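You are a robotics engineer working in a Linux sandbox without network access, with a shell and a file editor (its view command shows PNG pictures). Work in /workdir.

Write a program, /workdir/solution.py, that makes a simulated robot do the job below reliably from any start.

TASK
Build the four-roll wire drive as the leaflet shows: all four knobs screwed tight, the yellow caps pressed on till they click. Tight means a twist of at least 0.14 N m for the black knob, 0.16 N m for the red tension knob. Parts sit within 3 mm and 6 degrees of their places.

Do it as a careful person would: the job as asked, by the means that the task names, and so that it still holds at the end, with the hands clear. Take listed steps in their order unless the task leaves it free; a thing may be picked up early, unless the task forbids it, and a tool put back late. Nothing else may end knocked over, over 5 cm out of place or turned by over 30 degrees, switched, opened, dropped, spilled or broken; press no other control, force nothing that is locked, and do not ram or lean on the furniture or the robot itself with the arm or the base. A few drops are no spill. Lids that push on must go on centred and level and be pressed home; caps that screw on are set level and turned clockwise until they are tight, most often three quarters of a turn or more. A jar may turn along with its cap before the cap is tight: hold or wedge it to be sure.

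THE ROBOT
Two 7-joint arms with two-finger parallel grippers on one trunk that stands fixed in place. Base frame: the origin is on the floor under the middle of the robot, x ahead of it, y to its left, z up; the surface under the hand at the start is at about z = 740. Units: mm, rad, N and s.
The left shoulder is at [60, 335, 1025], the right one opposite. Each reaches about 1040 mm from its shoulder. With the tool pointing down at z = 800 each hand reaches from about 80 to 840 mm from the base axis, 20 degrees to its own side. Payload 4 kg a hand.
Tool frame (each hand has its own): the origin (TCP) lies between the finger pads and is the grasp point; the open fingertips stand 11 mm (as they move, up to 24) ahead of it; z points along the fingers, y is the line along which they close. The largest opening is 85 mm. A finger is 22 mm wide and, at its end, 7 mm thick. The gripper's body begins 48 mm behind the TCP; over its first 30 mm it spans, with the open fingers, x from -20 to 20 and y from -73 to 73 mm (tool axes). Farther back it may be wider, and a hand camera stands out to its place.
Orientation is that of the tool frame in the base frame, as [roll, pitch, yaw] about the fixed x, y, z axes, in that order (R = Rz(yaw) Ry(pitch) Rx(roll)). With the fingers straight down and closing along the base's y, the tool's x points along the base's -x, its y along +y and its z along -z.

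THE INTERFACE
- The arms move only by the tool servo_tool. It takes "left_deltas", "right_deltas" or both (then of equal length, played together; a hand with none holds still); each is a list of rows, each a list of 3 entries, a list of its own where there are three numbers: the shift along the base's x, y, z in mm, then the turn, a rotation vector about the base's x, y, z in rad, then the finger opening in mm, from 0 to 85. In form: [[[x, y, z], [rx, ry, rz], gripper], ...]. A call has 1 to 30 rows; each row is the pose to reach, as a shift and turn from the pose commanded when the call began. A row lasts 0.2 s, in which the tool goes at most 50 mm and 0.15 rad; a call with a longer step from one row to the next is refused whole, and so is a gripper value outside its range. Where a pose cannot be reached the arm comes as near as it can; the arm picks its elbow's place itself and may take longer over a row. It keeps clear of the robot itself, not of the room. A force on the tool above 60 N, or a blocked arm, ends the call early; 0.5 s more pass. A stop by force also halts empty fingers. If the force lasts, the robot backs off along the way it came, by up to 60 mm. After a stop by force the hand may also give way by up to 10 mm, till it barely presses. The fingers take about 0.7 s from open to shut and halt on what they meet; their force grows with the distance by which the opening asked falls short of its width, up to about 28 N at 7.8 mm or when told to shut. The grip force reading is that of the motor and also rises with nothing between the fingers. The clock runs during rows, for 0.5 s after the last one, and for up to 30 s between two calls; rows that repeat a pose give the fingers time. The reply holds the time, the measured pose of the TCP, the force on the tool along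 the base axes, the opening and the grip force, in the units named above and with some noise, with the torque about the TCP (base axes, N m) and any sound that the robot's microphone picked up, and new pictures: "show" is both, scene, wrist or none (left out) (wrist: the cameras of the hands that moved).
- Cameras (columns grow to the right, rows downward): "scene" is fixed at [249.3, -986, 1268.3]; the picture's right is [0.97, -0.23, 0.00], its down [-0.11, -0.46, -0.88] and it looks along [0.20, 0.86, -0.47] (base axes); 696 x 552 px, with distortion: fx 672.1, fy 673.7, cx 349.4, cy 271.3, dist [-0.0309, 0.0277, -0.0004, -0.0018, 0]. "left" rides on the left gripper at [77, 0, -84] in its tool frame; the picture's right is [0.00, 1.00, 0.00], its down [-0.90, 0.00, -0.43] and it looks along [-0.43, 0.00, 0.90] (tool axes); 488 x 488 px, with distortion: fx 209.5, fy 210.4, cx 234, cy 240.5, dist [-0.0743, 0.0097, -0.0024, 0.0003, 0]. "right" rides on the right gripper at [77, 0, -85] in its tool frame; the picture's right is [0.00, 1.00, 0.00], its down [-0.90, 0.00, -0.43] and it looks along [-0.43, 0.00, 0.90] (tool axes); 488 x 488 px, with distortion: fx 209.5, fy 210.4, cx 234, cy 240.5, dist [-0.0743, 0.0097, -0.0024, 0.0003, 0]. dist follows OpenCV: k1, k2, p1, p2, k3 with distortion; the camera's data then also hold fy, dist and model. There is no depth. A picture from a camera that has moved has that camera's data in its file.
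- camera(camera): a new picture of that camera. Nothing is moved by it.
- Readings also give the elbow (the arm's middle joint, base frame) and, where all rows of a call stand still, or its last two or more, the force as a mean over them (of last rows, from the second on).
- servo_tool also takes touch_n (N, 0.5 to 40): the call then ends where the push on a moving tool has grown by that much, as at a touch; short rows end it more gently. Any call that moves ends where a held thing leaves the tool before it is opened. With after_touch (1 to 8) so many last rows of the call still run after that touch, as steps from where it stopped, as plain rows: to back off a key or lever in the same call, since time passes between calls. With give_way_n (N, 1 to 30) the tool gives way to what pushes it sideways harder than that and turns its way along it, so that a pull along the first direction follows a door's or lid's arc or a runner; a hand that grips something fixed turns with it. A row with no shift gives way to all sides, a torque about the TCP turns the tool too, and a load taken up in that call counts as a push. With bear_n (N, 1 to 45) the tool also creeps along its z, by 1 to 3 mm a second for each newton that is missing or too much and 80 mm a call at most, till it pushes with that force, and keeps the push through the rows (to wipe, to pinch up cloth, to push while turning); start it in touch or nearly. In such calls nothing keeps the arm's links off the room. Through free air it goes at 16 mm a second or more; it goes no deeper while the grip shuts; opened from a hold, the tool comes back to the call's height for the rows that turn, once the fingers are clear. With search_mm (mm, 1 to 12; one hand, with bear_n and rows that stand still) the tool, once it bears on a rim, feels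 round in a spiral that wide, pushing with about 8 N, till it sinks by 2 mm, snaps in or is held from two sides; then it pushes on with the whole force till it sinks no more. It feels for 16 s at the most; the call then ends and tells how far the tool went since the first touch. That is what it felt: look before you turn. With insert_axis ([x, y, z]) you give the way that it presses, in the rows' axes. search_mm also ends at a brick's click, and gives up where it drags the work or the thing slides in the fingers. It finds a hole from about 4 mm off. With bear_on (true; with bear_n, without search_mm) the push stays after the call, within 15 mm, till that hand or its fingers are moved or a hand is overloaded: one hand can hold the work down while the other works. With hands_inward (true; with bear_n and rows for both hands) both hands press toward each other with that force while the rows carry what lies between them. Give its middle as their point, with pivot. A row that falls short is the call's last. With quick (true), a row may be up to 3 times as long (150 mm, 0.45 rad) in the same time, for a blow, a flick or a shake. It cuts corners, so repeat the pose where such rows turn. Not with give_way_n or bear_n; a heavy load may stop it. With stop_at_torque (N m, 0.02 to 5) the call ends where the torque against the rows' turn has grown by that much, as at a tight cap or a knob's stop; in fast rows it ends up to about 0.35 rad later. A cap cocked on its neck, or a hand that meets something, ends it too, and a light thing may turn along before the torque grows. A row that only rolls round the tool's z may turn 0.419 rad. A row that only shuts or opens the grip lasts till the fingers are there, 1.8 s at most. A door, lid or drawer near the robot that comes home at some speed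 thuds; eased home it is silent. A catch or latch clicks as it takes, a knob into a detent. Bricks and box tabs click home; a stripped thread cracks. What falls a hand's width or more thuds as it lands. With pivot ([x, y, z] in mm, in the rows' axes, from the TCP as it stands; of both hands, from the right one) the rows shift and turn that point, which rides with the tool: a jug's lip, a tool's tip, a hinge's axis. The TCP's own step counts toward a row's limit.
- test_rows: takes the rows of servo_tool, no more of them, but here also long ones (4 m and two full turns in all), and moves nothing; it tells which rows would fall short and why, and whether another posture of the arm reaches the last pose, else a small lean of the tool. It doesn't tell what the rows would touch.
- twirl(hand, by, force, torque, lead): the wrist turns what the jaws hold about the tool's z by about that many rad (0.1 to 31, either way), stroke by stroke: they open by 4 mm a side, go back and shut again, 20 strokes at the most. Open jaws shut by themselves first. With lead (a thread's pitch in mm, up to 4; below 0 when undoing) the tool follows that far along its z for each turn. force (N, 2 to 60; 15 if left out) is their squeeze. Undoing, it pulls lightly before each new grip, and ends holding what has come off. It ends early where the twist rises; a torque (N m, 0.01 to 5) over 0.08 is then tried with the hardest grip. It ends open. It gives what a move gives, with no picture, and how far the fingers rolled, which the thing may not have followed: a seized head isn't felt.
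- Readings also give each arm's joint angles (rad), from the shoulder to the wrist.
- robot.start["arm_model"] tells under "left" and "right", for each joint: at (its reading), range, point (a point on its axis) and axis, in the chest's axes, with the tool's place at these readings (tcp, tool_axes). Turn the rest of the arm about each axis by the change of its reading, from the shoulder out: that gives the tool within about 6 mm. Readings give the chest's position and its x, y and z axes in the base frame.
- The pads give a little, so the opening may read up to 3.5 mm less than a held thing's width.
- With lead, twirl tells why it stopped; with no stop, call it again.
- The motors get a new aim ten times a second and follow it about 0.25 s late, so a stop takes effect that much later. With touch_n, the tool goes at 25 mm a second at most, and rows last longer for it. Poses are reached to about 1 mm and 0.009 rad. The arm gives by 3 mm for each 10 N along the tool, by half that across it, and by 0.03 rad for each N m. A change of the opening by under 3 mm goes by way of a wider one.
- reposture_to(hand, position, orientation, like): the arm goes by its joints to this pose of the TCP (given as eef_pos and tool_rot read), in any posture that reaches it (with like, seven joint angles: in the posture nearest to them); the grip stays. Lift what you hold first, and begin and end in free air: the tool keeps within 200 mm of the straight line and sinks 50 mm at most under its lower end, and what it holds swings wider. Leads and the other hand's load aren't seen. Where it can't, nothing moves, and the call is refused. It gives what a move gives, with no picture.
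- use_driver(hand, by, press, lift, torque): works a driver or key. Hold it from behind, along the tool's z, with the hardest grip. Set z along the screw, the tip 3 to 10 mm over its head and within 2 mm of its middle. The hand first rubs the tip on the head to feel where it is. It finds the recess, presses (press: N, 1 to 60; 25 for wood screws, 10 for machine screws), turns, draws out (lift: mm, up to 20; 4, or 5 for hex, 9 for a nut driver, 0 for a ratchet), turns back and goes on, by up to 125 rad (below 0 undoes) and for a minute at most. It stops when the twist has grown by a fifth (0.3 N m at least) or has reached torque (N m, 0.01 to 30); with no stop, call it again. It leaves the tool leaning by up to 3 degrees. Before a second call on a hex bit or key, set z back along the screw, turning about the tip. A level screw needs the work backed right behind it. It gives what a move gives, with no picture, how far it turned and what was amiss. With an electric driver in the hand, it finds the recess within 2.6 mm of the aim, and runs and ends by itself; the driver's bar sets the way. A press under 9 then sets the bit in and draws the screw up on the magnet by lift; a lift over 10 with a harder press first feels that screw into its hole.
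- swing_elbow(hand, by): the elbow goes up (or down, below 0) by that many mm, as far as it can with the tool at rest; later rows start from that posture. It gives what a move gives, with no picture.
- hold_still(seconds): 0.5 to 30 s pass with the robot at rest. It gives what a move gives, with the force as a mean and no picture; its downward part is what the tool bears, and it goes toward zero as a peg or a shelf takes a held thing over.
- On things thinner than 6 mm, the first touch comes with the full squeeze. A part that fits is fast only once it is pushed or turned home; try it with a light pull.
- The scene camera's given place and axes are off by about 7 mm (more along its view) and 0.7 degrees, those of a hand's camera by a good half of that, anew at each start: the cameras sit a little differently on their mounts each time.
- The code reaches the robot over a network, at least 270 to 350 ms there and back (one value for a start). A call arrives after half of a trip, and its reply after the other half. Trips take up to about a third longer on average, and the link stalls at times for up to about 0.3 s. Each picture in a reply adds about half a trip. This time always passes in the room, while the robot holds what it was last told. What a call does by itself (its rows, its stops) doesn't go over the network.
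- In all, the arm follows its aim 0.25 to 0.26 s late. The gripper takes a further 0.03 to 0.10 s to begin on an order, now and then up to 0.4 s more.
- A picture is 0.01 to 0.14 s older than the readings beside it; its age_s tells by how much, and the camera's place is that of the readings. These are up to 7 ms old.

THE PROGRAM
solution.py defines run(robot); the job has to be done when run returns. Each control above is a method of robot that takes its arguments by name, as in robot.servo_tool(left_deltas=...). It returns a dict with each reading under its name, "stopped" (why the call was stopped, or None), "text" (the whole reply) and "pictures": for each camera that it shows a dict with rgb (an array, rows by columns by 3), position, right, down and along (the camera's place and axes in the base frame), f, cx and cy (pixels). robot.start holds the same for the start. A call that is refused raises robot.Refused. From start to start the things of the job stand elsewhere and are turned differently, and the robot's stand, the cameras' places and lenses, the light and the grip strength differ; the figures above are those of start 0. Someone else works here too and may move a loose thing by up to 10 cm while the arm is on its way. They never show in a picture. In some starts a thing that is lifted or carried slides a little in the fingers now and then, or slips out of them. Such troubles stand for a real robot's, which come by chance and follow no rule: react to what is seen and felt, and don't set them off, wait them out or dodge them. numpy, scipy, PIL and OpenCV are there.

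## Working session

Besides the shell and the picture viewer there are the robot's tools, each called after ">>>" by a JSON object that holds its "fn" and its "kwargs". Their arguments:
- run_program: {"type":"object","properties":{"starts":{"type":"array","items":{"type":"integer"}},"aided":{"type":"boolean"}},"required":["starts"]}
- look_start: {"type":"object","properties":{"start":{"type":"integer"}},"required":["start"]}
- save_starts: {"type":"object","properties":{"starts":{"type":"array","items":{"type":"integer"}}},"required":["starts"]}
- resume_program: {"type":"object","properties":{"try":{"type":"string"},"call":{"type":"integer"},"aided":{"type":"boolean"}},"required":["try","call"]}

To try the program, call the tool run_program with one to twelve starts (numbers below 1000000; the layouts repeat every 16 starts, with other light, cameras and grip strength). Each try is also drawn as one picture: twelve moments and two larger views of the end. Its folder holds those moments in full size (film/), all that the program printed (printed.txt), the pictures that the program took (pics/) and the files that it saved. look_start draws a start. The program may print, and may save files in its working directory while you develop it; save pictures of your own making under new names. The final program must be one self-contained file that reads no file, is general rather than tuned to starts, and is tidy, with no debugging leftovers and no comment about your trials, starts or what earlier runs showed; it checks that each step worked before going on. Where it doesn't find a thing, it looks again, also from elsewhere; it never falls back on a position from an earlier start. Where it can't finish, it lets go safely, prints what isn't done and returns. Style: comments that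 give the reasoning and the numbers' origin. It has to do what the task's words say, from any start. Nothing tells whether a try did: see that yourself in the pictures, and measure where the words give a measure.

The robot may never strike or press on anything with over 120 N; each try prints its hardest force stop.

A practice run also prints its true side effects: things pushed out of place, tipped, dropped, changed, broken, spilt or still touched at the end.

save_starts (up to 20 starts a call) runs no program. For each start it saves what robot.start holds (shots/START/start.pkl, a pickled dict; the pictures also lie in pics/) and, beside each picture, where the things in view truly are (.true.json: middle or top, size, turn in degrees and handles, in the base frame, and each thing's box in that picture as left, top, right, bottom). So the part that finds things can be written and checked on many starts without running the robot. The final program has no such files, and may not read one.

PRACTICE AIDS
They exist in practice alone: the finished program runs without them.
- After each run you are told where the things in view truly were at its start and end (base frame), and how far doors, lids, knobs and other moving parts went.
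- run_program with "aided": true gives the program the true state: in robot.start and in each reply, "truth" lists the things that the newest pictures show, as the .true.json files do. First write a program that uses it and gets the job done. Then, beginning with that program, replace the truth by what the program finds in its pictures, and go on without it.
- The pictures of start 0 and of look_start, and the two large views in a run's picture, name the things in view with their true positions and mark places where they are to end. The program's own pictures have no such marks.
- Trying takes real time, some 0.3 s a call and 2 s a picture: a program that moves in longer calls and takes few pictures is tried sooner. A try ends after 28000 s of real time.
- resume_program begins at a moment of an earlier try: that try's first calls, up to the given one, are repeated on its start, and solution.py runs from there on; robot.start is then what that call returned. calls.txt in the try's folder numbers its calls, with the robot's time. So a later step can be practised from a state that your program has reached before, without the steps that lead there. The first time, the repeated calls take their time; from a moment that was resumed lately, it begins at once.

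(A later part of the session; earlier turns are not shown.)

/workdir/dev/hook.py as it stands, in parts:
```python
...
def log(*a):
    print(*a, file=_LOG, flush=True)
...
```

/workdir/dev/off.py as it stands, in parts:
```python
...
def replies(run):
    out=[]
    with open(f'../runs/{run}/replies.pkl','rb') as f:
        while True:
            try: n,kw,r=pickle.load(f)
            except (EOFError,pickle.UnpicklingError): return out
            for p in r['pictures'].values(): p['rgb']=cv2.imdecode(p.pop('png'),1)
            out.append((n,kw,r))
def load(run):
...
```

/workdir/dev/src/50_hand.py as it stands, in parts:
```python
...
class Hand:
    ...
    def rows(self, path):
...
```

View /workdir/pics/a.png

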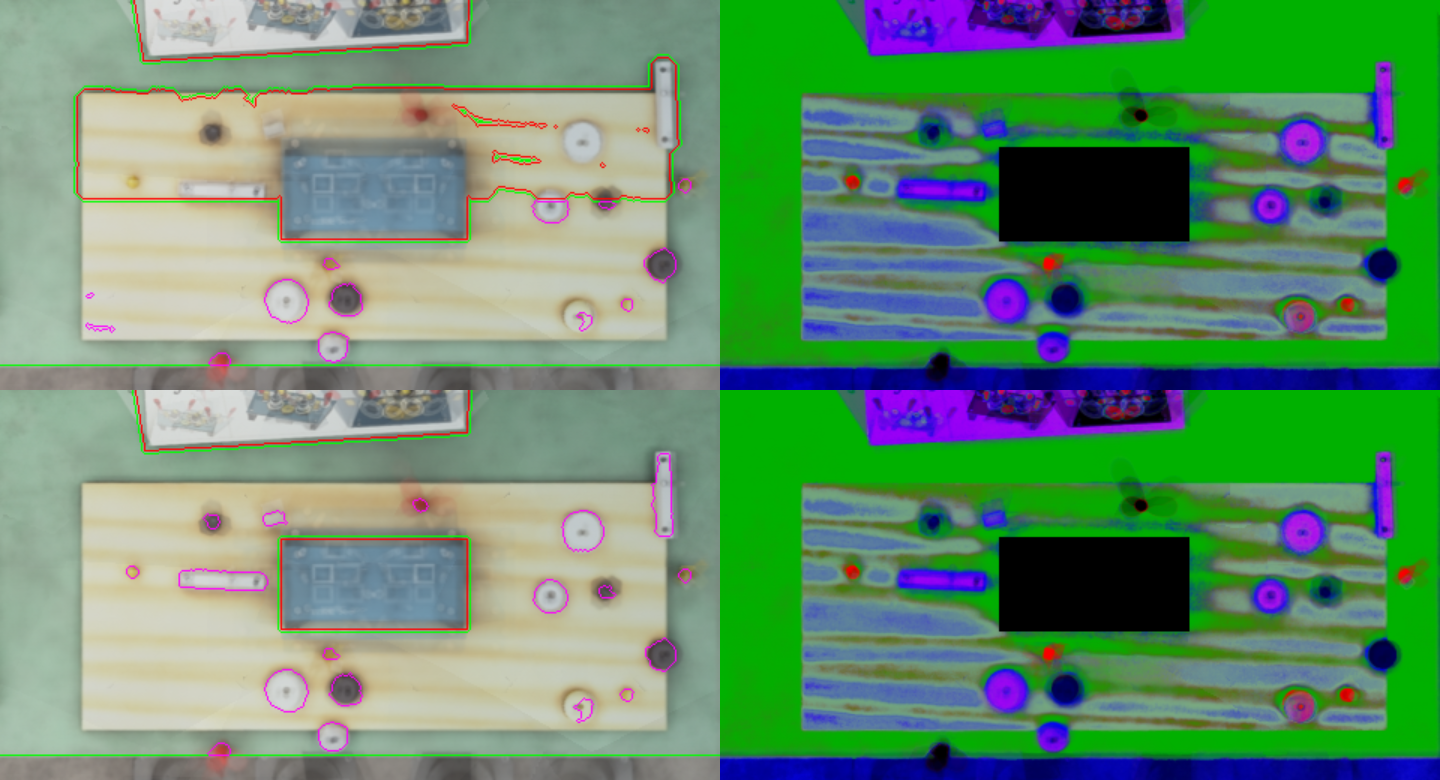

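```bash
cd /workdir/dev; cat > t_slip.py <<'E'
import pickle,sys,glob,numpy as np
def stream(run):
    with open(f'/workdir/runs/{run}/replies.pkl','rb') as f:
        while True:
            try: yield pickle.load(f)
            except (EOFError,pickle.UnpicklingError): return
for d in sorted(x for p in sys.argv[1:] for x in glob.glob(f'/workdir/runs/{p}*')):
    run=d.split('/')[-1]
    if 'left the tool' not in open(d+'/log.txt').read(): continue
    R=[(n,k,r) for n,k,r in stream(run) if n!='note']
    for i,(n,k,r) in enumerate(R):
        if 'left the tool' in (r.get('stopped') or ''):
            h='left' if '(left' in r['stopped'] else 'right'; row=int(r['stopped'].split()[3]); rows=k[h+'_deltas']
            p0=np.array(R[i-1][2][h+'_eef_pos'])
            print(run,i,'t',R[i-1][2]['clock'],r['clock'],'from',p0,'to',(p0+rows[-1][0]).round(),'row',row,'of',len(rows),'at',(p0+rows[row-1][0]).round(),'end',r[h+'_eef_pos'],'gap',r[h+'_finger_gap'],[l for l in r['text'].split('\n') if 'heard' in l])
            old={tuple(t['centre']) for _,_,q in R[:i] for t in q.get('truth',[])}
            new={(t['name'],tuple(t['centre']),t['tilt'],t['yaw']) for _,_,q in R[i:i+5] for t in q.get('truth',[]) if min(np.abs(np.array(t['centre'])-o).max() for o in old)>2}
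            print('   ',new)
E
python3 t_slip.py 008 009 010 014; grep -n -B8 -A8 "met something" ../runs/014_start1004/log.txt | sed 's/  */ /g' | cut -c1-220
```

```text
008_start13 64 t 220.4 223.3 from [ 657.7 -362.   775.2] to [ 574. -106.  866.] row 10 of 13 at [ 579. -119.  873.] end [590.9, -159.5, 873.2] gap 0.1 []
    {('grooved drive roll', (651.0, -335.0, 756.0), 0, 149.0)}
014_start1001 63 t 193.9 196.2 from [ 432.3 -362.3  777. ] to [566. -68. 860.] row 7 of 20 at [ 470. -280.  844.] end [454.5, -314.7, 836.5] gap 0.0 []
    set()
014_start1002 59 t 192.0 194.5 from [ 264.6 -223.9  776.2] to [465. -18. 859.] row 8 of 15 at [ 384. -101.  863.] end [349.5, -139.1, 851.2] gap 0.1 []
    {('pressure arm', (260.0, -226.0, 767.0), 0, -57.0)}
014_start1015 40 t 132.2 135.4 from [290.6 105.7 791.5] to [445. -41. 857.] row 13 of 15 at [445. -41. 862.] end [444.4, -38.7, 877.6] gap 0.0 []
    {('brass wire guide', (386.0, 14.0, 818.0), 0, 88.0)}
59- 29 114.8s/285 R 6 {'show': 'wrist'} [525.1, -106.2, 862.6] F [0.4, 0.1, 0.0] Tz 0.01 g 58.7 0.1 j [-0.5, 1.5, 0.4, 1.0, 0.8] 
60-placed rise 1.2 0.95 0.65 TRUE gear d=[ 0.5 -0.6 -0.1] tilt 0 yaw 121.0
61-===== brass pinion [510.8 -59.4 800.1]
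62-plan right 43 True part [370.7 64.6 756.1] 0.0 to [511. -59. 826.] [507.4 0.91 -0. 0.72 1.19] [538.19 0.54 -0. 0.88 1.03]
63- 30 118.1s/294 R 10 {'show': 'wrist'} [369.9, 62.2, 820.0] F [-0.01, 0.3, -0.04] Tz -0.01 g 53.7 0.1 j [-0.6, 1.6, 0.5, 0.9, 0.7] 
64- 31 119.5s/299 R 2 {'show': 'wrist'} [370.2, 63.8, 826.8] F [0.2, -1.5, 1.0] Tz -0.01 g 53.7 0.0 j [-0.6, 1.6, 0.5, 0.9, 0.8] 
65-seen [371. 64.4 756.1] 0.0 score 0.97 0.62 TRUE pinion d=[ 0. -0.4 -0.1] tilt 0 yaw -36.0
66- 32 123.0s/304 R 7 {'touch_n': 12} [371.0, 63.5, 779.6] F [-0.3, 0.1, -0.4] Tz 0.02 g 53.7 0.0 j [-0.6, 1.6, 0.6, 0.8, 0.7] 
67:SETBACK the fingers met something on their way down
68-===== brass pinion [510.8 -59.4 800.1]
69- 33 125.2s/311 R 6 {'show': 'wrist'} [370.6, 63.4, 818.4] F [-0.1, 0.0, 0.1] Tz 0.02 g 61.7 0.0 j [-0.6, 1.6, 0.5, 0.9, 0.7] 
70- 34 130.6s/320 L 20 {'show': 'wrist'} [380.9, 127.8, 975.2] F [-0.06, -0.32, -0.05] Tz 0.01 g 85.0 0.0 j [-0.3, 1.8, 0.1, 1.1, -0.7] 
71- 34 130.6s/320 R 20 {'show': 'wrist'} [380.5, -173.1, 975.3] F [0.09, -0.03, 0.23] Tz 0.02 g 85.1 0.1 j [-0.2, 1.9, 0.0, 1.1, -0.5] 
72- 35 133.7s/328 L 10 {'show': 'wrist'} [620.1, 127.9, 974.9] F [0.1, -0.03, 0.07] Tz 0.01 g 85.0 0.0 j [-0.2, 1.0, 0.1, 1.4, -0.4] 
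73- 35 133.7s/328 R 10 {'show': 'wrist'} [620.5, -171.0, 975.8] F [0.13, 0.18, 0.2] Tz -0.02 g 85.1 0.0 j [-0.1, 1.1, 0.1, 1.4, -0.3] 
74- 36 136.9s/335 L 10 {'show': 'wrist'} [618.4, 357.5, 975.5] F [-0.08, 0.37, 0.44] Tz 0.0 g 85.0 0.0 j [-0.2, 1.2, 0.1, 1.3, -0.0] 
75- 36 136.9s/335 R 10 {'show': 'wrist'} [619.5, -402.0, 976.3] F [0.27, 0.09, 0.01] Tz 0.0 g 85.1 0.1 j [-0.1, 1.1, 0.1, 1.3, 0.1] 
```

```bash
cd /workdir/dev; ls; wc -l src/*; cat src/00_head.py src/10_geometry.py src/20_shapes.py
```

```text
SOL
build.sh
cache.py
col.py
cols.pkl
det.sh
ed.py
ex1.py
ex2.py
ex3.py
ex4.py
ex5.py
ex6.py
ex7.py
ex8.py
fit2.py
fit3.py
fitplate.py
head.py
hook.py
lg.sh
lib0.py
mont.py
mos.pkl
o1.txt
o2.txt
off.py
parts.pkl
parts0.pkl
parts6.pkl
plate0.pkl
plate1.pkl
sm.py
src
src_v010
t_a.py
t_cal.py
t_cap.py
t_col.py
t_col2.py
t_col3.py
t_col4.py
t_det.py
t_h.py
t_h2.py
t_leaf.py
t_m.py
t_mos.py
t_pl.py
t_plan.py
t_px.py
t_r.py
t_rev.py
t_sat.py
t_sh.py
t_slip.py
t_v.py
t_x.py
   21 src/00_head.py
  148 src/10_geometry.py
  136 src/20_shapes.py
   39 src/30_gripper.py
  270 src/40_vision.py
  204 src/50_hand.py
  332 src/60_bench.py
  217 src/70_plan.py
  291 src/80_job.py
 1658 total
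"""Builds the four-roll wire drive in the order of its leaflet.

The base plate is both the work and the target on which the hand cameras are
calibrated. Each loose part is found by colour, measured by fitting its shape
to the pictures, looked at again just before it is gripped, checked in the
fingers, set in its place and checked there.
"""
import itertools
from dataclasses import dataclass, field, replace
from functools import cached_property, lru_cache

import cv2
import numpy as np
from scipy import ndimage
from scipy.spatial.transform import Rotation


class Setback(Exception):
    """A step did not work out; it may be tried again."""


# ---------------------------------------------------------------- geometry
# A pose is a 4 x 4 matrix. Lengths are in mm, angles in rad.

EX, EY, EZ = np.eye(3)


def first(entry):
    return entry[0]


def norm(v):
    return float(np.linalg.norm(v))


def unit(v):
    v = np.asarray(v, float)
    return v / np.maximum(np.linalg.norm(v, axis=-1, keepdims=True), 1e-9)


def wrap(angle, period=2 * np.pi):
    return (angle + period / 2) % period - period / 2


def turn(rotvec):
    return cv2.Rodrigues(np.array(rotvec, float))[0]


def rotvec_of(rot):
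    return Rotation.from_matrix(rot).as_rotvec()


def angle_between(a, b):
    return float(np.arccos(np.clip(unit(a) @ unit(b), -1, 1)))


def swing(a, b):
    """The shortest turn that takes direction a to direction b."""
    axis = np.cross(a, b)
    if norm(axis) < 1e-9:
        axis = np.cross(a, EX if abs(unit(a)[0]) < 0.9 else EY)
    return turn(unit(axis) * angle_between(a, b))


def pose_of(place=(0, 0, 0), rot=np.eye(3)):
    pose = np.eye(4)
    pose[:3, :3], pose[:3, 3] = rot, place
    return pose


def inverse(pose):
    return pose_of(-pose[:3, :3].T @ pose[:3, 3], pose[:3, :3].T)


def apply(pose, points):
    return np.asarray(points, float) @ pose[:3, :3].T + pose[:3, 3]


def moved(pose, shift=(0, 0, 0), rot=np.eye(3)):
    """The pose shifted, and turned about its own origin, in base axes."""
    return pose_of(pose[:3, 3] + shift, rot @ pose[:3, :3])


def turned_about(pose, point, rot):
    return pose_of(point, rot) @ moved(pose, -point)


def at_height(pose, z):
    return moved(pose, EZ * (z - pose[2, 3]))


def tilt_of(pose):
    return angle_between(pose[:3, 2], EZ)


def yaw_of(pose):
    return np.arctan2(pose[1, 0], pose[0, 0])


def apart(a, b):
    """How far two poses differ: in place (mm) and in turn (rad)."""
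    return np.array([norm((a - b)[:3, 3]), norm(rotvec_of(a[:3, :3] @ b[:3, :3].T))])


class Solid:
    """A convex body: an outline, scaled to a list of (z, scale) levels."""

    def __init__(self, outline, levels, colour, at=(0, 0), spacing=2.0):
        self.colour = colour
        n, m = len(outline), len(levels)
        grid = np.array([np.c_[outline * s + at, np.full(n, z)] for z, s in levels])
        self.corners = grid.reshape(-1, 3)
        along = np.roll(grid, -1, 1) - grid
        sides = unit(np.cross(along[:-1], grid[1:] - grid[:-1])).reshape(-1, 3)
        self.normals = np.vstack([sides, -EZ, EZ])
        anchors = np.vstack([grid[:-1].reshape(-1, 3), grid[0, 0], grid[-1, 0]])
        self.offsets = np.sum(self.normals * anchors, 1)
        edges = []
        for j, k in itertools.product(range(m), range(n)):
            below = (j - 1) * n + k if j else len(sides)
            above = j * n + k if j < m - 1 else len(sides) + 1
            edges.append((grid[j, k], along[j, k], below, above))
            if j < m - 1:
                edges.append((grid[j, k], grid[j + 1, k] - grid[j, k], above, j * n + (k - 1) % n))
        points, tangents, faces = [], [], []
        for start, span, a, b in edges:
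            count = int(norm(span) / spacing + 0.63) or 1
            points += [start + span * (i + 0.5) / count for i in range(count)]
            tangents += [unit(span)] * count
            faces += [(a, b)] * count
        self.points, self.tangents, self.faces = map(np.array, (points, tangents, faces))
        pairs = self.normals[self.faces]
        self.outward = unit(pairs.sum(1))
        self.sharp = np.sum(pairs[:, 0] * pairs[:, 1], 1) < 0.3
        self.middle = self.corners.mean(0)
        self.radius = np.linalg.norm(self.corners - self.middle, axis=1).max()

    def entry(self, eye, points):
        """Where the rays from eye enter the body (1 is at the point), else inf."""
        rays = points - eye
        result = np.full(len(rays), np.inf)
        near = np.linalg.norm(np.cross(unit(rays), self.middle - eye), axis=1) < self.radius
        slope = rays[near] @ self.normals.T
        slope[np.abs(slope) < 1e-9] = 1e-9
        t = (self.offsets - self.normals @ eye) / slope
        enters = np.where(slope < 0, t, 0).max(1)
        leaves = np.where(slope > 0, t, np.inf).min(1)
        result[near] = np.where(enters < leaves, enters, np.inf)
        return result


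def circle(n=24):
    angles = np.arange(n) * 2 * np.pi / n
    return np.c_[np.cos(angles), np.sin(angles)]


def rectangle(length, width):
    return np.array([[1, 1], [-1, 1], [-1, -1], [1, -1]]) * [length / 2, width / 2]


def lathe(levels, colour, at=(0, 0), n=24):
    """A turned body from (z, radius) levels."""
    return Solid(circle(n), levels, colour, at)


def block(length, width, low, high, colour, at=(0, 0), spacing=2.0):
    return Solid(rectangle(length, width), [(low, 1), (high, 1)], colour, at, spacing)


# ------------------------------------------------------------------ the kit
# Sizes were measured by fitting these shapes to close pictures. The plate's
# frame lies in the middle of its top face, x toward the pressure arms.

BENCH_Z = 740       # from the task; only a first guess, the pictures refine it
BENCH_DROP = 60     # the bench lies this far below the plate's top,
BOARD_DROP = 50     # and the wooden board under the plate this far
PLATE_SIZE = (120, 250)

SHAFTS = [(-10.35, 45), (-10.35, -45)]
PINION_PIN = (-24, 0)
END_SOCKETS = [(10.1, 82), (10.1, -82)]
MID_SOCKET = (10.1, 0)
PIVOTS = [(30.5, 13), (30.5, -13)]
AXLES = [(30.5, 45), (30.5, -45)]
STUDS = [(30.5, 104), (30.5, -104)]
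BOLTS = list(itertools.product((52.5, -50), (110.4, -110.4)))

PLATE = [
    block(119.2, 248.9, -8, 0, "blue", spacing=4.1),    # inside its rounded edge
    block(19.5, 30.4, 0, 6.6, "steel", MID_SOCKET),
    lathe([(0, 4), (13.7, 4), (16.7, 2.2)], "steel", PINION_PIN),
    *(block(19.5, 21.6, 0, 6.6, "steel", at) for at in END_SOCKETS),
    *(lathe([(0, 5), (23.2, 5), (24.2, 4)], "steel", at) for at in SHAFTS),
    *(lathe([(24.2, 3), (32.1, 3), (33.6, 1.8)], "steel", at) for at in SHAFTS),
    *(lathe([(0, 4), (15.6, 4), (18.6, 2.2)], "steel", at) for at in PIVOTS),
    *(lathe([(0, 4), (11.1, 4), (12.1, 3.2)], "steel", at) for at in STUDS),
    *(lathe([(12.1, 3), (22, 3), (23.5, 1.8)], "steel", at) for at in STUDS),
    *(lathe([(0, 4), (3, 4)], "steel", at, 12) for at in BOLTS),
]


def hole(radius, z, at=(0, 0)):
    """The mouth of a hole, as a thin patch on a face."""
    return lathe([(z - 0.1, radius), (z + 0.1, radius)], "hole", at, 16)


def disc(radius, bore, colour):
    return [lathe([(0, radius), (12, radius)], colour, n=48), hole(bore, 12)]


def seats(places, z, yaw=0.0):
    return [pose_of((x, y, z), turn(EZ * np.copysign(yaw, y))) for x, y in places]


QUARTER = np.pi / 2
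ACROSS, ALONG = (QUARTER, -QUARTER), (0.0, np.pi)   # headings at which the pads close along x, y


@dataclass(eq=False)
class Handle:
    """Where a part may be gripped."""
    width: float        # between the pads
    band: tuple         # from the fingertips up to its top: the heights that the pads touch
    headings: tuple = ()    # of the hand, in the part's frame; any will do if it is round
    at: tuple = (0, 0)
    floor: float = 0    # what the fingers must stay above


@dataclass(eq=False)
class Kind:
    """A kind of part. Its frame lies in the middle of its foot."""
    name: str
    solids: list
    handles: list
    seats: list         # where parts of this kind end, in the plate's frame
    entry: float        # how far over its seat it first meets its pin or socket
    headings: tuple     # of the hand over the seat, at which the fingers miss the neighbours
    drop: float = 0     # how far it slides home by itself, since a neighbour stops the fingers
    period: float = 0   # the turn about z after which it is as before; 0 if it is round
    two_sided: bool = False     # either end may be up
    clicks: bool = False
    twist: float = 0.0          # N m, from the task

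    @cached_property
    def points(self):
        """Points along all its edges."""
        return np.vstack([np.vstack([solid.corners, solid.points])
                          for solid in self.solids if solid.colour != "hole"])

    @cached_property
    def middle(self):
        return EZ * self.points[:, 2].max() / 2


# In the order of the leaflet's steps 2 to 9.
KINDS = [
    Kind("white gear", disc(26.2, 5.3, "white"), [Handle(50.3, (3, 12))],
         seats(SHAFTS, 0), 33.6, ACROSS, two_sided=True),
    Kind("brass pinion", disc(21, 4.3, "brass"), [Handle(41, (3, 12))],
         seats([PINION_PIN], 0), 16.7, ACROSS, drop=5, two_sided=True),
    Kind("brass wire guide", [block(15, 13, 0, 36, "brass")],
         [Handle(13.3, (18, 36), ALONG), Handle(15.3, (18, 36), ACROSS)],
         seats(END_SOCKETS, 0, QUARTER), 6.6, ACROSS + ALONG, period=np.pi, two_sided=True),
    Kind("white wire guide", [block(24, 13, 0, 36, "white")],
         [Handle(13.3, (21, 36), ALONG), Handle(24.3, (21, 36), ACROSS)],
         seats([MID_SOCKET], 0, QUARTER), 6.6, ACROSS + ALONG, period=np.pi, two_sided=True),
    Kind("pressure arm",
         [block(112, 19, 0, 12, "steel"), lathe([(12, 4), (31, 4), (34, 2.2)], "pin", (-13.5, 0)),
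          hole(4.3, 12, (45.5, 0)), hole(4.3, 12, (-45.5, 0))],
         [Handle(19, (3, 12), ALONG), Handle(8, (15, 31), at=(-13.5, 0), floor=12)],
         seats([(30.5, 58.5), (30.5, -58.5)], 0, QUARTER), 23.5, ACROSS, drop=10, period=2 * np.pi),
    Kind("grooved drive roll", disc(20, 5.3, "steel"), [Handle(40, (3, 12))],
         seats(SHAFTS, 12), 21.6, ACROSS, two_sided=True),
    Kind("black pressure roll", disc(19.8, 4.3, "black"), [Handle(39.3, (3, 12))],
         seats(AXLES, 12), 22, ALONG, drop=5, two_sided=True),
    Kind("yellow axle cap", [lathe([(0, 7.9), (15.6, 7.6)], "yellow")], [Handle(16, (6, 16))],
         seats(AXLES, 24), 10, ACROSS + ALONG, clicks=True),
    Kind("black knob",
         [lathe([(7.2, 12), (10.5, 14.4), (21.5, 14.4), (24, 12.6)], "black", n=6),
          lathe([(0, 7.4), (7.2, 7.4)], "brass"), hole(3.3, 0)], [Handle(26.7, (10, 24))],
         seats(SHAFTS, 24), 9.6, (), twist=0.14),
    Kind("red tension knob",
         [lathe([(28, 10.7), (29, 11.7), (45, 11.7), (46, 10.7)], "red"),
          lathe([(0, 8), (28, 8)], "red")], [Handle(22.8, (30, 46))],
         seats(STUDS, 12), 11.5, (), twist=0.16),
]


@dataclass(eq=False)
class Part:
    kind: Kind
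    pose: np.ndarray
    views: list = field(default_factory=list)   # those that show it where it lies now,
    merit: float = 0                            # and how well

    @property
    def middle(self):
        return apply(self.pose, self.kind.middle)

    def overlaps(self, other):
        """Whether its middle lies within 3 mm of the other's outline, seen from above."""
        outline = cv2.convexHull(np.float32(apply(other.pose, other.kind.points)[:, :2]))
        return cv2.pointPolygonTest(outline, self.middle[:2].tolist(), True) > -3
```

```bash
cd /workdir/dev; cat src/30_gripper.py src/40_vision.py
```

```text
# -------------------------------------------------------------- the gripper
# Its shape in the tool frame, after the task's figures and the pictures.

WIDE_OPEN, PAD_WIDTH = 85, 22
CAMERA = pose_of((76.85, 0, -84.35), turn(-0.4436 * EY) @ turn(np.pi / 2 * EZ))


def fingertip(gap):
    """How far the fingertips stand ahead of the TCP: they ride on 57.5 mm links."""
    return np.sqrt(57.5 ** 2 - (gap / 2 - 5.5) ** 2) - 33


def lattice(xs, ys, zs):
    return np.array(list(itertools.product(xs, ys, zs)), float)


@lru_cache(maxsize=None)
def finger_pieces(gap):
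    """Points on the convex pieces of both fingers and of the palm."""
    pad = lattice(np.linspace(-11, 11, 7), (0, 4, 8), (0, 5, 10, 19, 28, 37))
    knuckle = [(x, y, z) for x in (-14, 0, 14)
               for y, z in ((6, 22), (12, 22), (17, 29), (22, 36), (31, 48), (31, 60), (6, 48))]
    links = [(x, y, z) for x in (-20, 0, 20)
             for y, z in ((1, 40), (13, 39), (24, 60), (24, 75), (-1, 48))]
    pieces = [(np.array(piece) * (1, 1, -1) + (0, gap / 2, fingertip(gap))) * (1, side, 1)
              for piece in (pad, knuckle, links) for side in (1, -1)]
    return pieces + [lattice((-30, 0, 30), (-40, -20, 0, 20, 40), (-48, -75))]


@lru_cache(maxsize=None)
def hand_points(gap):
    """Points all over the hand, with its camera and the wrist, to test for room."""
    wrist = [np.c_[46 * circle(12), np.full(12, z)] for z in (-90, -140, -200, -260, -320)]
    camera = lattice((60, 85, 112), (-26, 0, 26), (-68, -115))
    bulge = lattice((85,), (-45, 0, 45), (-130, -170))
    box = lattice((-64,), (-20, 0, 20), (-72, -105, -135))      # opposite the camera
    return np.vstack([*finger_pieces(gap), *wrist, camera, bulge, box])


# ------------------------------------------------------------------- vision

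BLUE = np.array([77, 99, 112.0])    # each camera is balanced to see the plate in this hue

# Colours as measured in balanced pictures: mean and spread of redness, yellowness and
# brightness, and the surfaces that may look so. Metal mirrors the room, black has a sheen.
PALETTE = [
    ((0.16, 0.24, 5.05), (0.04, 0.028, 0.25), dict(wood=1, bench=1)),
    ((0.2, 0.2, 4.45), (0.03, 0.035, 0.2), dict(wood=1, bench=1)),
    ((0.01, 0.24, 4.8), (0.05, 0.025, 0.25), dict(wood=0.5, green=1, bench=1)),
    ((-0.15, 0.24, 4.75), (0.045, 0.035, 0.3), dict(green=1, bench=1)),
    ((-0.08, 0.16, 4.2), (0.04, 0.04, 0.22), dict(green=1, bench=1)),
    ((-0.22, 0.0, 4.6), (0.05, 0.03, 0.35), dict(blue=1)),
    ((0.22, 0.58, 4.9), (0.1, 0.08, 0.35), dict(brass=1, yellow=0.7)),
    ((0.34, 0.43, 4.2), (0.05, 0.09, 0.22), dict(brass=1, yellow=0.5)),
    ((0.16, 0.9, 5.1), (0.08, 0.12, 0.35), dict(brass=0.7, yellow=1)),
    ((0.02, 0.55, 5.2), (0.05, 0.12, 0.2), dict(brass=0.9, yellow=1)),
    ((-0.01, 0.32, 5.2), (0.035, 0.06, 0.13), dict(brass=0.9, yellow=1)),
    ((0.92, -0.35, 4.25), (0.13, 0.1, 0.35), dict(red=1)),
    ((0.02, 0.06, 5.35), (0.03, 0.028, 0.15), dict(white=1, steel=0.9, pin=0.6)),
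    ((0.07, 0.12, 4.8), (0.04, 0.03, 0.28), dict(white=1, steel=0.8, pin=1, black=0.2)),
    ((0.02, 0.02, 5.1), (0.04, 0.03, 0.22), dict(white=0.9, steel=1, pin=1, black=0.3)),
    ((0.05, 0.0, 4.6), (0.045, 0.035, 0.15), dict(white=0.5, steel=1, pin=1, black=0.8)),
    ((0.07, -0.02, 4.1), (0.05, 0.045, 0.22), dict(white=0.2, steel=0.5, pin=1, black=1)),
]
SURFACES = sorted({surface for _, _, surfaces in PALETTE for surface in surfaces} | {"hole"})


def traits(rgb):
    """Redness, yellowness and brightness."""
    r, g, b = np.moveaxis(np.log(np.float32(rgb) + 10), -1, 0)
    return np.array([r - g, g - b - (r - g) / 2, g])


def sample(image, pixels, how=cv2.INTER_LINEAR):
    grid = np.float32(pixels).reshape(-1, pixels.shape[-2], 2)
    return cv2.remap(image, grid, None, how).reshape(pixels.shape[:-1] + image.shape[2:])


class View:
    """One picture of a hand's camera."""

    def __init__(self, picture, hand):
        self.picture, self.hand, self.gap = picture, hand, round(hand.gap)
        axes = np.column_stack([picture[name] for name in ("right", "down", "along")])
        self.given = pose_of(picture["position"], turn(rotvec_of(axes)))
        self.tool = self.given @ inverse(CAMERA)
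        self.focal = np.array([picture["f"], picture["fy"]])
        self.centre = np.array([picture["cx"], picture["cy"]])

    @property
    def pose(self):
        return self.given @ self.hand.mount

    @property
    def eye(self):
        return self.pose[:3, 3]

    def project(self, points):
        """Pixels of base-frame points, by OpenCV's lens model."""
        local = (points - self.eye) @ self.pose[:3, :3]
        x, y = np.clip(local[..., :2] / np.maximum(local[..., 2:], 1), -3, 3).T
        k1, k2, p1, p2, k3 = self.picture["dist"]
        r = x * x + y * y
        radial = 1 + r * (k1 + r * (k2 + r * k3))
        bent = [x * radial + 2 * p1 * x * y + p2 * (r + 2 * x * x),
                y * radial + 2 * p2 * x * y + p1 * (r + 2 * y * y)]
        return np.array(bent).T * self.focal + self.centre

    def on_level(self, pixels, z):
        """Where the rays through these pixels meet the level z."""
        bent = ((pixels - self.centre) / self.focal).reshape(-1, 1, 2)
        flat = cv2.undistortPoints(bent, np.eye(3), np.array(self.picture["dist"]))[:, 0]
        rays = np.c_[flat, np.ones(len(flat))] @ self.pose[:3, :3].T
        return self.eye + rays * (z - self.eye[2]) / np.minimum(rays[:, 2:], -0.01)

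    def fill(self, canvas, points, value, origin=(0, 0)):
        """Paints the convex hull of the points, placed to a sixteenth of a pixel."""
        pixels = np.round((self.project(points) - origin) * 16).astype(np.int32)
        cv2.fillConvexPoly(canvas, cv2.convexHull(pixels), value, cv2.LINE_8, 4)

    @cached_property
    def clear(self):
        """1 where the hand's own fingers do not hide the room."""
        mask = np.ones(self.picture["rgb"].shape[:2], np.uint8)
        for piece in finger_pieces(self.gap):
            self.fill(mask, apply(self.tool, piece), 0)
        return cv2.erode(mask, np.ones((5, 5)), borderValue=0, borderType=cv2.BORDER_CONSTANT)

    def sees(self, pixels):
        return sample(self.clear, pixels, cv2.INTER_NEAREST) > 0

    @cached_property
    def layers(self):
        """For each surface, how much each pixel looks like it (0 to 255)."""
        seen = traits(self.picture["rgb"] * self.hand.gain)
        likely = np.array([sum(((trait - m) / s) ** 2 for trait, m, s in zip(seen, mean, spread))
                           for mean, spread, _ in self.hand.palette])
        likely = (1 + likely / 4) ** -4     # heavy tails, for the blends along edges
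        looks = np.float32([[surfaces.get(surface, 0.7 if surface == "hole" else 0)
                             for _, _, surfaces in self.hand.palette] for surface in SURFACES])
        return np.uint8(np.tensordot(looks, likely / likely.sum(0), 1) * 255)

    def likeness(self, surfaces, pixels):
        """How much the pixels look like the surfaces with these indices (0 to 1)."""
        _, rows, columns = self.layers.shape
        stacked = pixels + np.multiply.outer(surfaces, (0, rows))
        return sample(self.layers.reshape(-1, columns), stacked) / 255


class Edges:
    """Points on the outlines and creases of a shape, as far as a view shows them.

    Screens are (solid, pose) pairs that may stand in the way.
    """

    def __init__(self, solids, pose, view, screens=()):
        eye = apply(inverse(pose), view.eye)
        found = []
        for solid in solids:
            facing = (solid.normals @ eye > solid.offsets)[solid.faces]
            outline = facing[:, 0] != facing[:, 1]
            keep = np.flatnonzero(outline | facing.all(1) & solid.sharp)
            for other in solids:
                if other is not solid:      # an edge vanishes even in front of its own colour
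                    t = other.entry(eye, solid.points[keep])
                    keep = keep[np.isinf(t) if other.colour == solid.colour else t > 0.995]
            found.append((solid.points[keep], solid.tangents[keep], solid.outward[keep],
                          np.full(len(keep), SURFACES.index(solid.colour)), outline[keep]))
        points, tangents, outward, surfaces, outline = map(np.concatenate, zip(*found))
        world = apply(pose, [points, points + 0.1 * tangents, points + 0.1 * outward])
        pixels, ahead, beside = view.project(world)
        normals = unit(ahead - pixels)[:, ::-1] * (1, -1)
        normals *= np.sign(np.sum(normals * (beside - pixels), 1, keepdims=True))
        keep = view.sees(pixels)
        for solid, place in screens:
            back = inverse(place)
            keep &= solid.entry(apply(back, view.eye), apply(back, world[0])) > 0.99
        self.view, self.count = view, keep.sum()
        self.points, self.pixels, self.normals, self.surfaces, self.outline = (
            array[keep] for array in (world[0], pixels, normals, surfaces, outline))

    def pulls(self):
        """By how many pixels each edge moves outward for a mm along each base axis."""
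        nudged = self.view.project(self.points + 0.1 * np.eye(3)[:, None])
        return np.sum((nudged - self.pixels) * self.normals, 2).T / 0.1

    def contrasts(self, shifts):
        """For each shift of the shape, how much its colour falls off across its outline."""
        middle = self.points.mean(0)
        pixels = self.pixels + (self.view.project(middle + shifts) - self.view.project(middle))[:, None]
        inner, outer = (self.view.likeness(self.surfaces, pixels + way * self.normals)
                        for way in (-2, 2))
        return (inner - 0.7 * outer) @ self.outline

    def offsets(self, reach):
        """How far along each normal the picture's edge lies (pixels), and how sure it is."""
        steps = np.arange(-reach - 2, reach + 2.01, 0.5)
        pixels = self.pixels + self.normals * steps[:, None, None]
        rgb = sample(self.view.picture["rgb"], pixels, cv2.INTER_CUBIC) * self.view.hand.gain
        slope = rgb[2:] - rgb[:-2]
        # A change of hue counts for more than one of brightness, which shadows also make.
        strength = np.linalg.norm(slope - 0.6 * slope.mean(2, keepdims=True), axis=2)
        before, here, after = strength[1:-3], strength[2:-2], strength[3:-1]
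        own = self.view.likeness(self.surfaces, pixels)
        suits = (0.25 + own[:-6]) * (1.25 - own[6:] * self.outline)
        near = np.exp(-0.5 * (steps[3:-3, None] / reach) ** 2)
        best = np.argmax(here * suits * near * (here >= np.maximum(before, after)), 0)
        before, here, after, level = (array[best, np.arange(self.count)]
                                      for array in (before, here, after, rgb[3:-3, :, 1]))
        peak = np.clip((before - after) / np.minimum(before - 2 * here + after, -1e-6), -1, 1)
        return steps[3:-3][best] + peak / 4, np.minimum(here / (4 + 0.08 * level), 1)


def shown_edges(solids, pose, views, screens):
    return [edges for edges in (Edges(solids, pose, view, screens) for view in views) if edges.count]


def slide(solids, pose, views, shifts, screens=()):
    """The pose, moved by that one of the shifts which suits the colours best."""
    total = sum(edges.contrasts(shifts) for edges in shown_edges(solids, pose, views, screens))
    return moved(pose, shifts[np.argmax(total - 0.01 * np.linalg.norm(shifts, axis=1))])


def fit(solids, pose, views, spread, reaches, axes=np.eye(3), screens=(), hands=()):
    """The pose, near the given one, whose edges match the views best.

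    Spread is how far the pose may be off: three shifts and three turns, along
    the given axes. Each reach (pixels) is one round of searching for edges.
    The camera mounts of the listed hands are fitted along with the pose.
    """
    spread = np.r_[spread, [4, 4, 4, 0.01, 0.01, 0.01] * len(hands)]    # the task's figures
    stiffness = 1 / np.maximum(spread, 1e-5) ** 2
    total = np.zeros(len(spread))
    for reach in reaches:
        middle = apply(pose, solids[0].middle)
        found = []
        for edges in shown_edges(solids, pose, views, screens):
            pulls, view = edges.pulls(), edges.view
            columns = [pulls @ axes, np.cross(edges.points - middle, pulls) @ axes]
            for hand in hands:
                seen = -view.pose[:3, :3] * (hand is view.hand)
                columns += [pulls @ seen, np.cross(edges.points - view.eye, pulls) @ seen]
            found.append((np.hstack(columns), *edges.offsets(reach)))
        if not found:
            break
        slopes, offsets, sure = map(np.concatenate, zip(*found))
        step = np.zeros(len(spread))
        for scale in reach * np.array([1, 0.5, 0.3, 0.2, 0.2, 0.2]):    # outliers fade out
            weighted = slopes.T * sure / (1 + ((offsets - slopes @ step) / scale) ** 2)
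            step = np.linalg.solve(weighted @ slopes + np.diag(stiffness),
                                   weighted @ offsets - stiffness * total)
        total += step
        pose = pose_of(middle + axes @ step[:3], turn(axes @ step[3:6])) @ moved(pose, -middle)
        for hand, change in zip(hands, step[6:].reshape(-1, 6)):
            hand.mount = hand.mount @ pose_of(change[:3], turn(change[3:]))
    return pose


@dataclass(order=True)
class Match:
    """How well a shape at a pose accounts for some views."""
    merit: float    # ranks rivals: the area (mm^2) explained, with a bonus for each edge found
    colour: float   # the share of its area that has its colour
    edges: float    # the share of its edges that the views show
    pose: np.ndarray = field(compare=False)
    kind: Kind = field(compare=False)

    @property
    def good(self):
        return self.colour > 0.45 and self.edges > 0.3 and self.colour + self.edges > 1


def bore_sign(pose, view):
    """Above 0 if a view shows the dark bore in the foot of a cap, below 0 if it is missing."""
    sight = unit(apply(inverse(pose), view.eye))
    pixels = view.project(apply(pose, np.outer((-6, -1, 1, 6), unit(np.cross(sight, EZ)))))
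    if sight[2] > -0.3 or not view.sees(pixels).all():
        return 0
    light = np.log(sample(view.picture["rgb"], pixels).sum(1) + 10.0)
    return -sight[2] * (min(light @ (0.5, -0.5, -0.5, 0.5), 0.4) - 0.13)


def judge(kind, pose, views, screens=(), backdrop=None):
    """The Match of a part. Backdrop tells which pixels would show something else without it."""
    solids = kind.solids
    merit, colours, hits = 0, [[0]], [[0]]
    for edges in shown_edges(solids, pose, views, screens):
        view = edges.view
        offsets, sure = edges.offsets(2)
        hits.append(sure * np.exp(-(offsets / 0.9) ** 2))
        corners = view.project(apply(pose, np.vstack([solid.corners for solid in solids])))
        low, high = np.clip([corners.min(0) - 1, corners.max(0) + 2], 0, len(view.clear)).astype(int)
        labels = np.zeros((high - low)[::-1], np.uint8)
        for solid in sorted(solids, key=lambda solid: -norm(apply(pose, solid.middle) - view.eye)):
            if solid.colour != "hole":
                view.fill(labels, apply(pose, solid.corners), SURFACES.index(solid.colour) + 1, low)
        labels *= view.clear[low[1]:high[1], low[0]:high[0]]
        pixels = np.argwhere(labels)[:, ::-1] + low
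        own = view.layers[labels[labels > 0] - 1, pixels[:, 1], pixels[:, 0]] / 255
        colours.append(own)
        telling = backdrop(view, pixels) if backdrop and len(pixels) else True
        area = ((view.eye[2] - BENCH_Z) / view.focal[0]) ** 2      # of a pixel
        merit += area * np.sum(own - np.where(telling, 0.4, 0.75)) + 4 * np.sum(hits[-1] - 0.3)
        if kind.clicks:
            merit += 500 * bore_sign(pose, view)
    return Match(merit / max(len(views), 1), np.concatenate(colours).mean(),
                 np.concatenate(hits).mean(), pose, kind)
```

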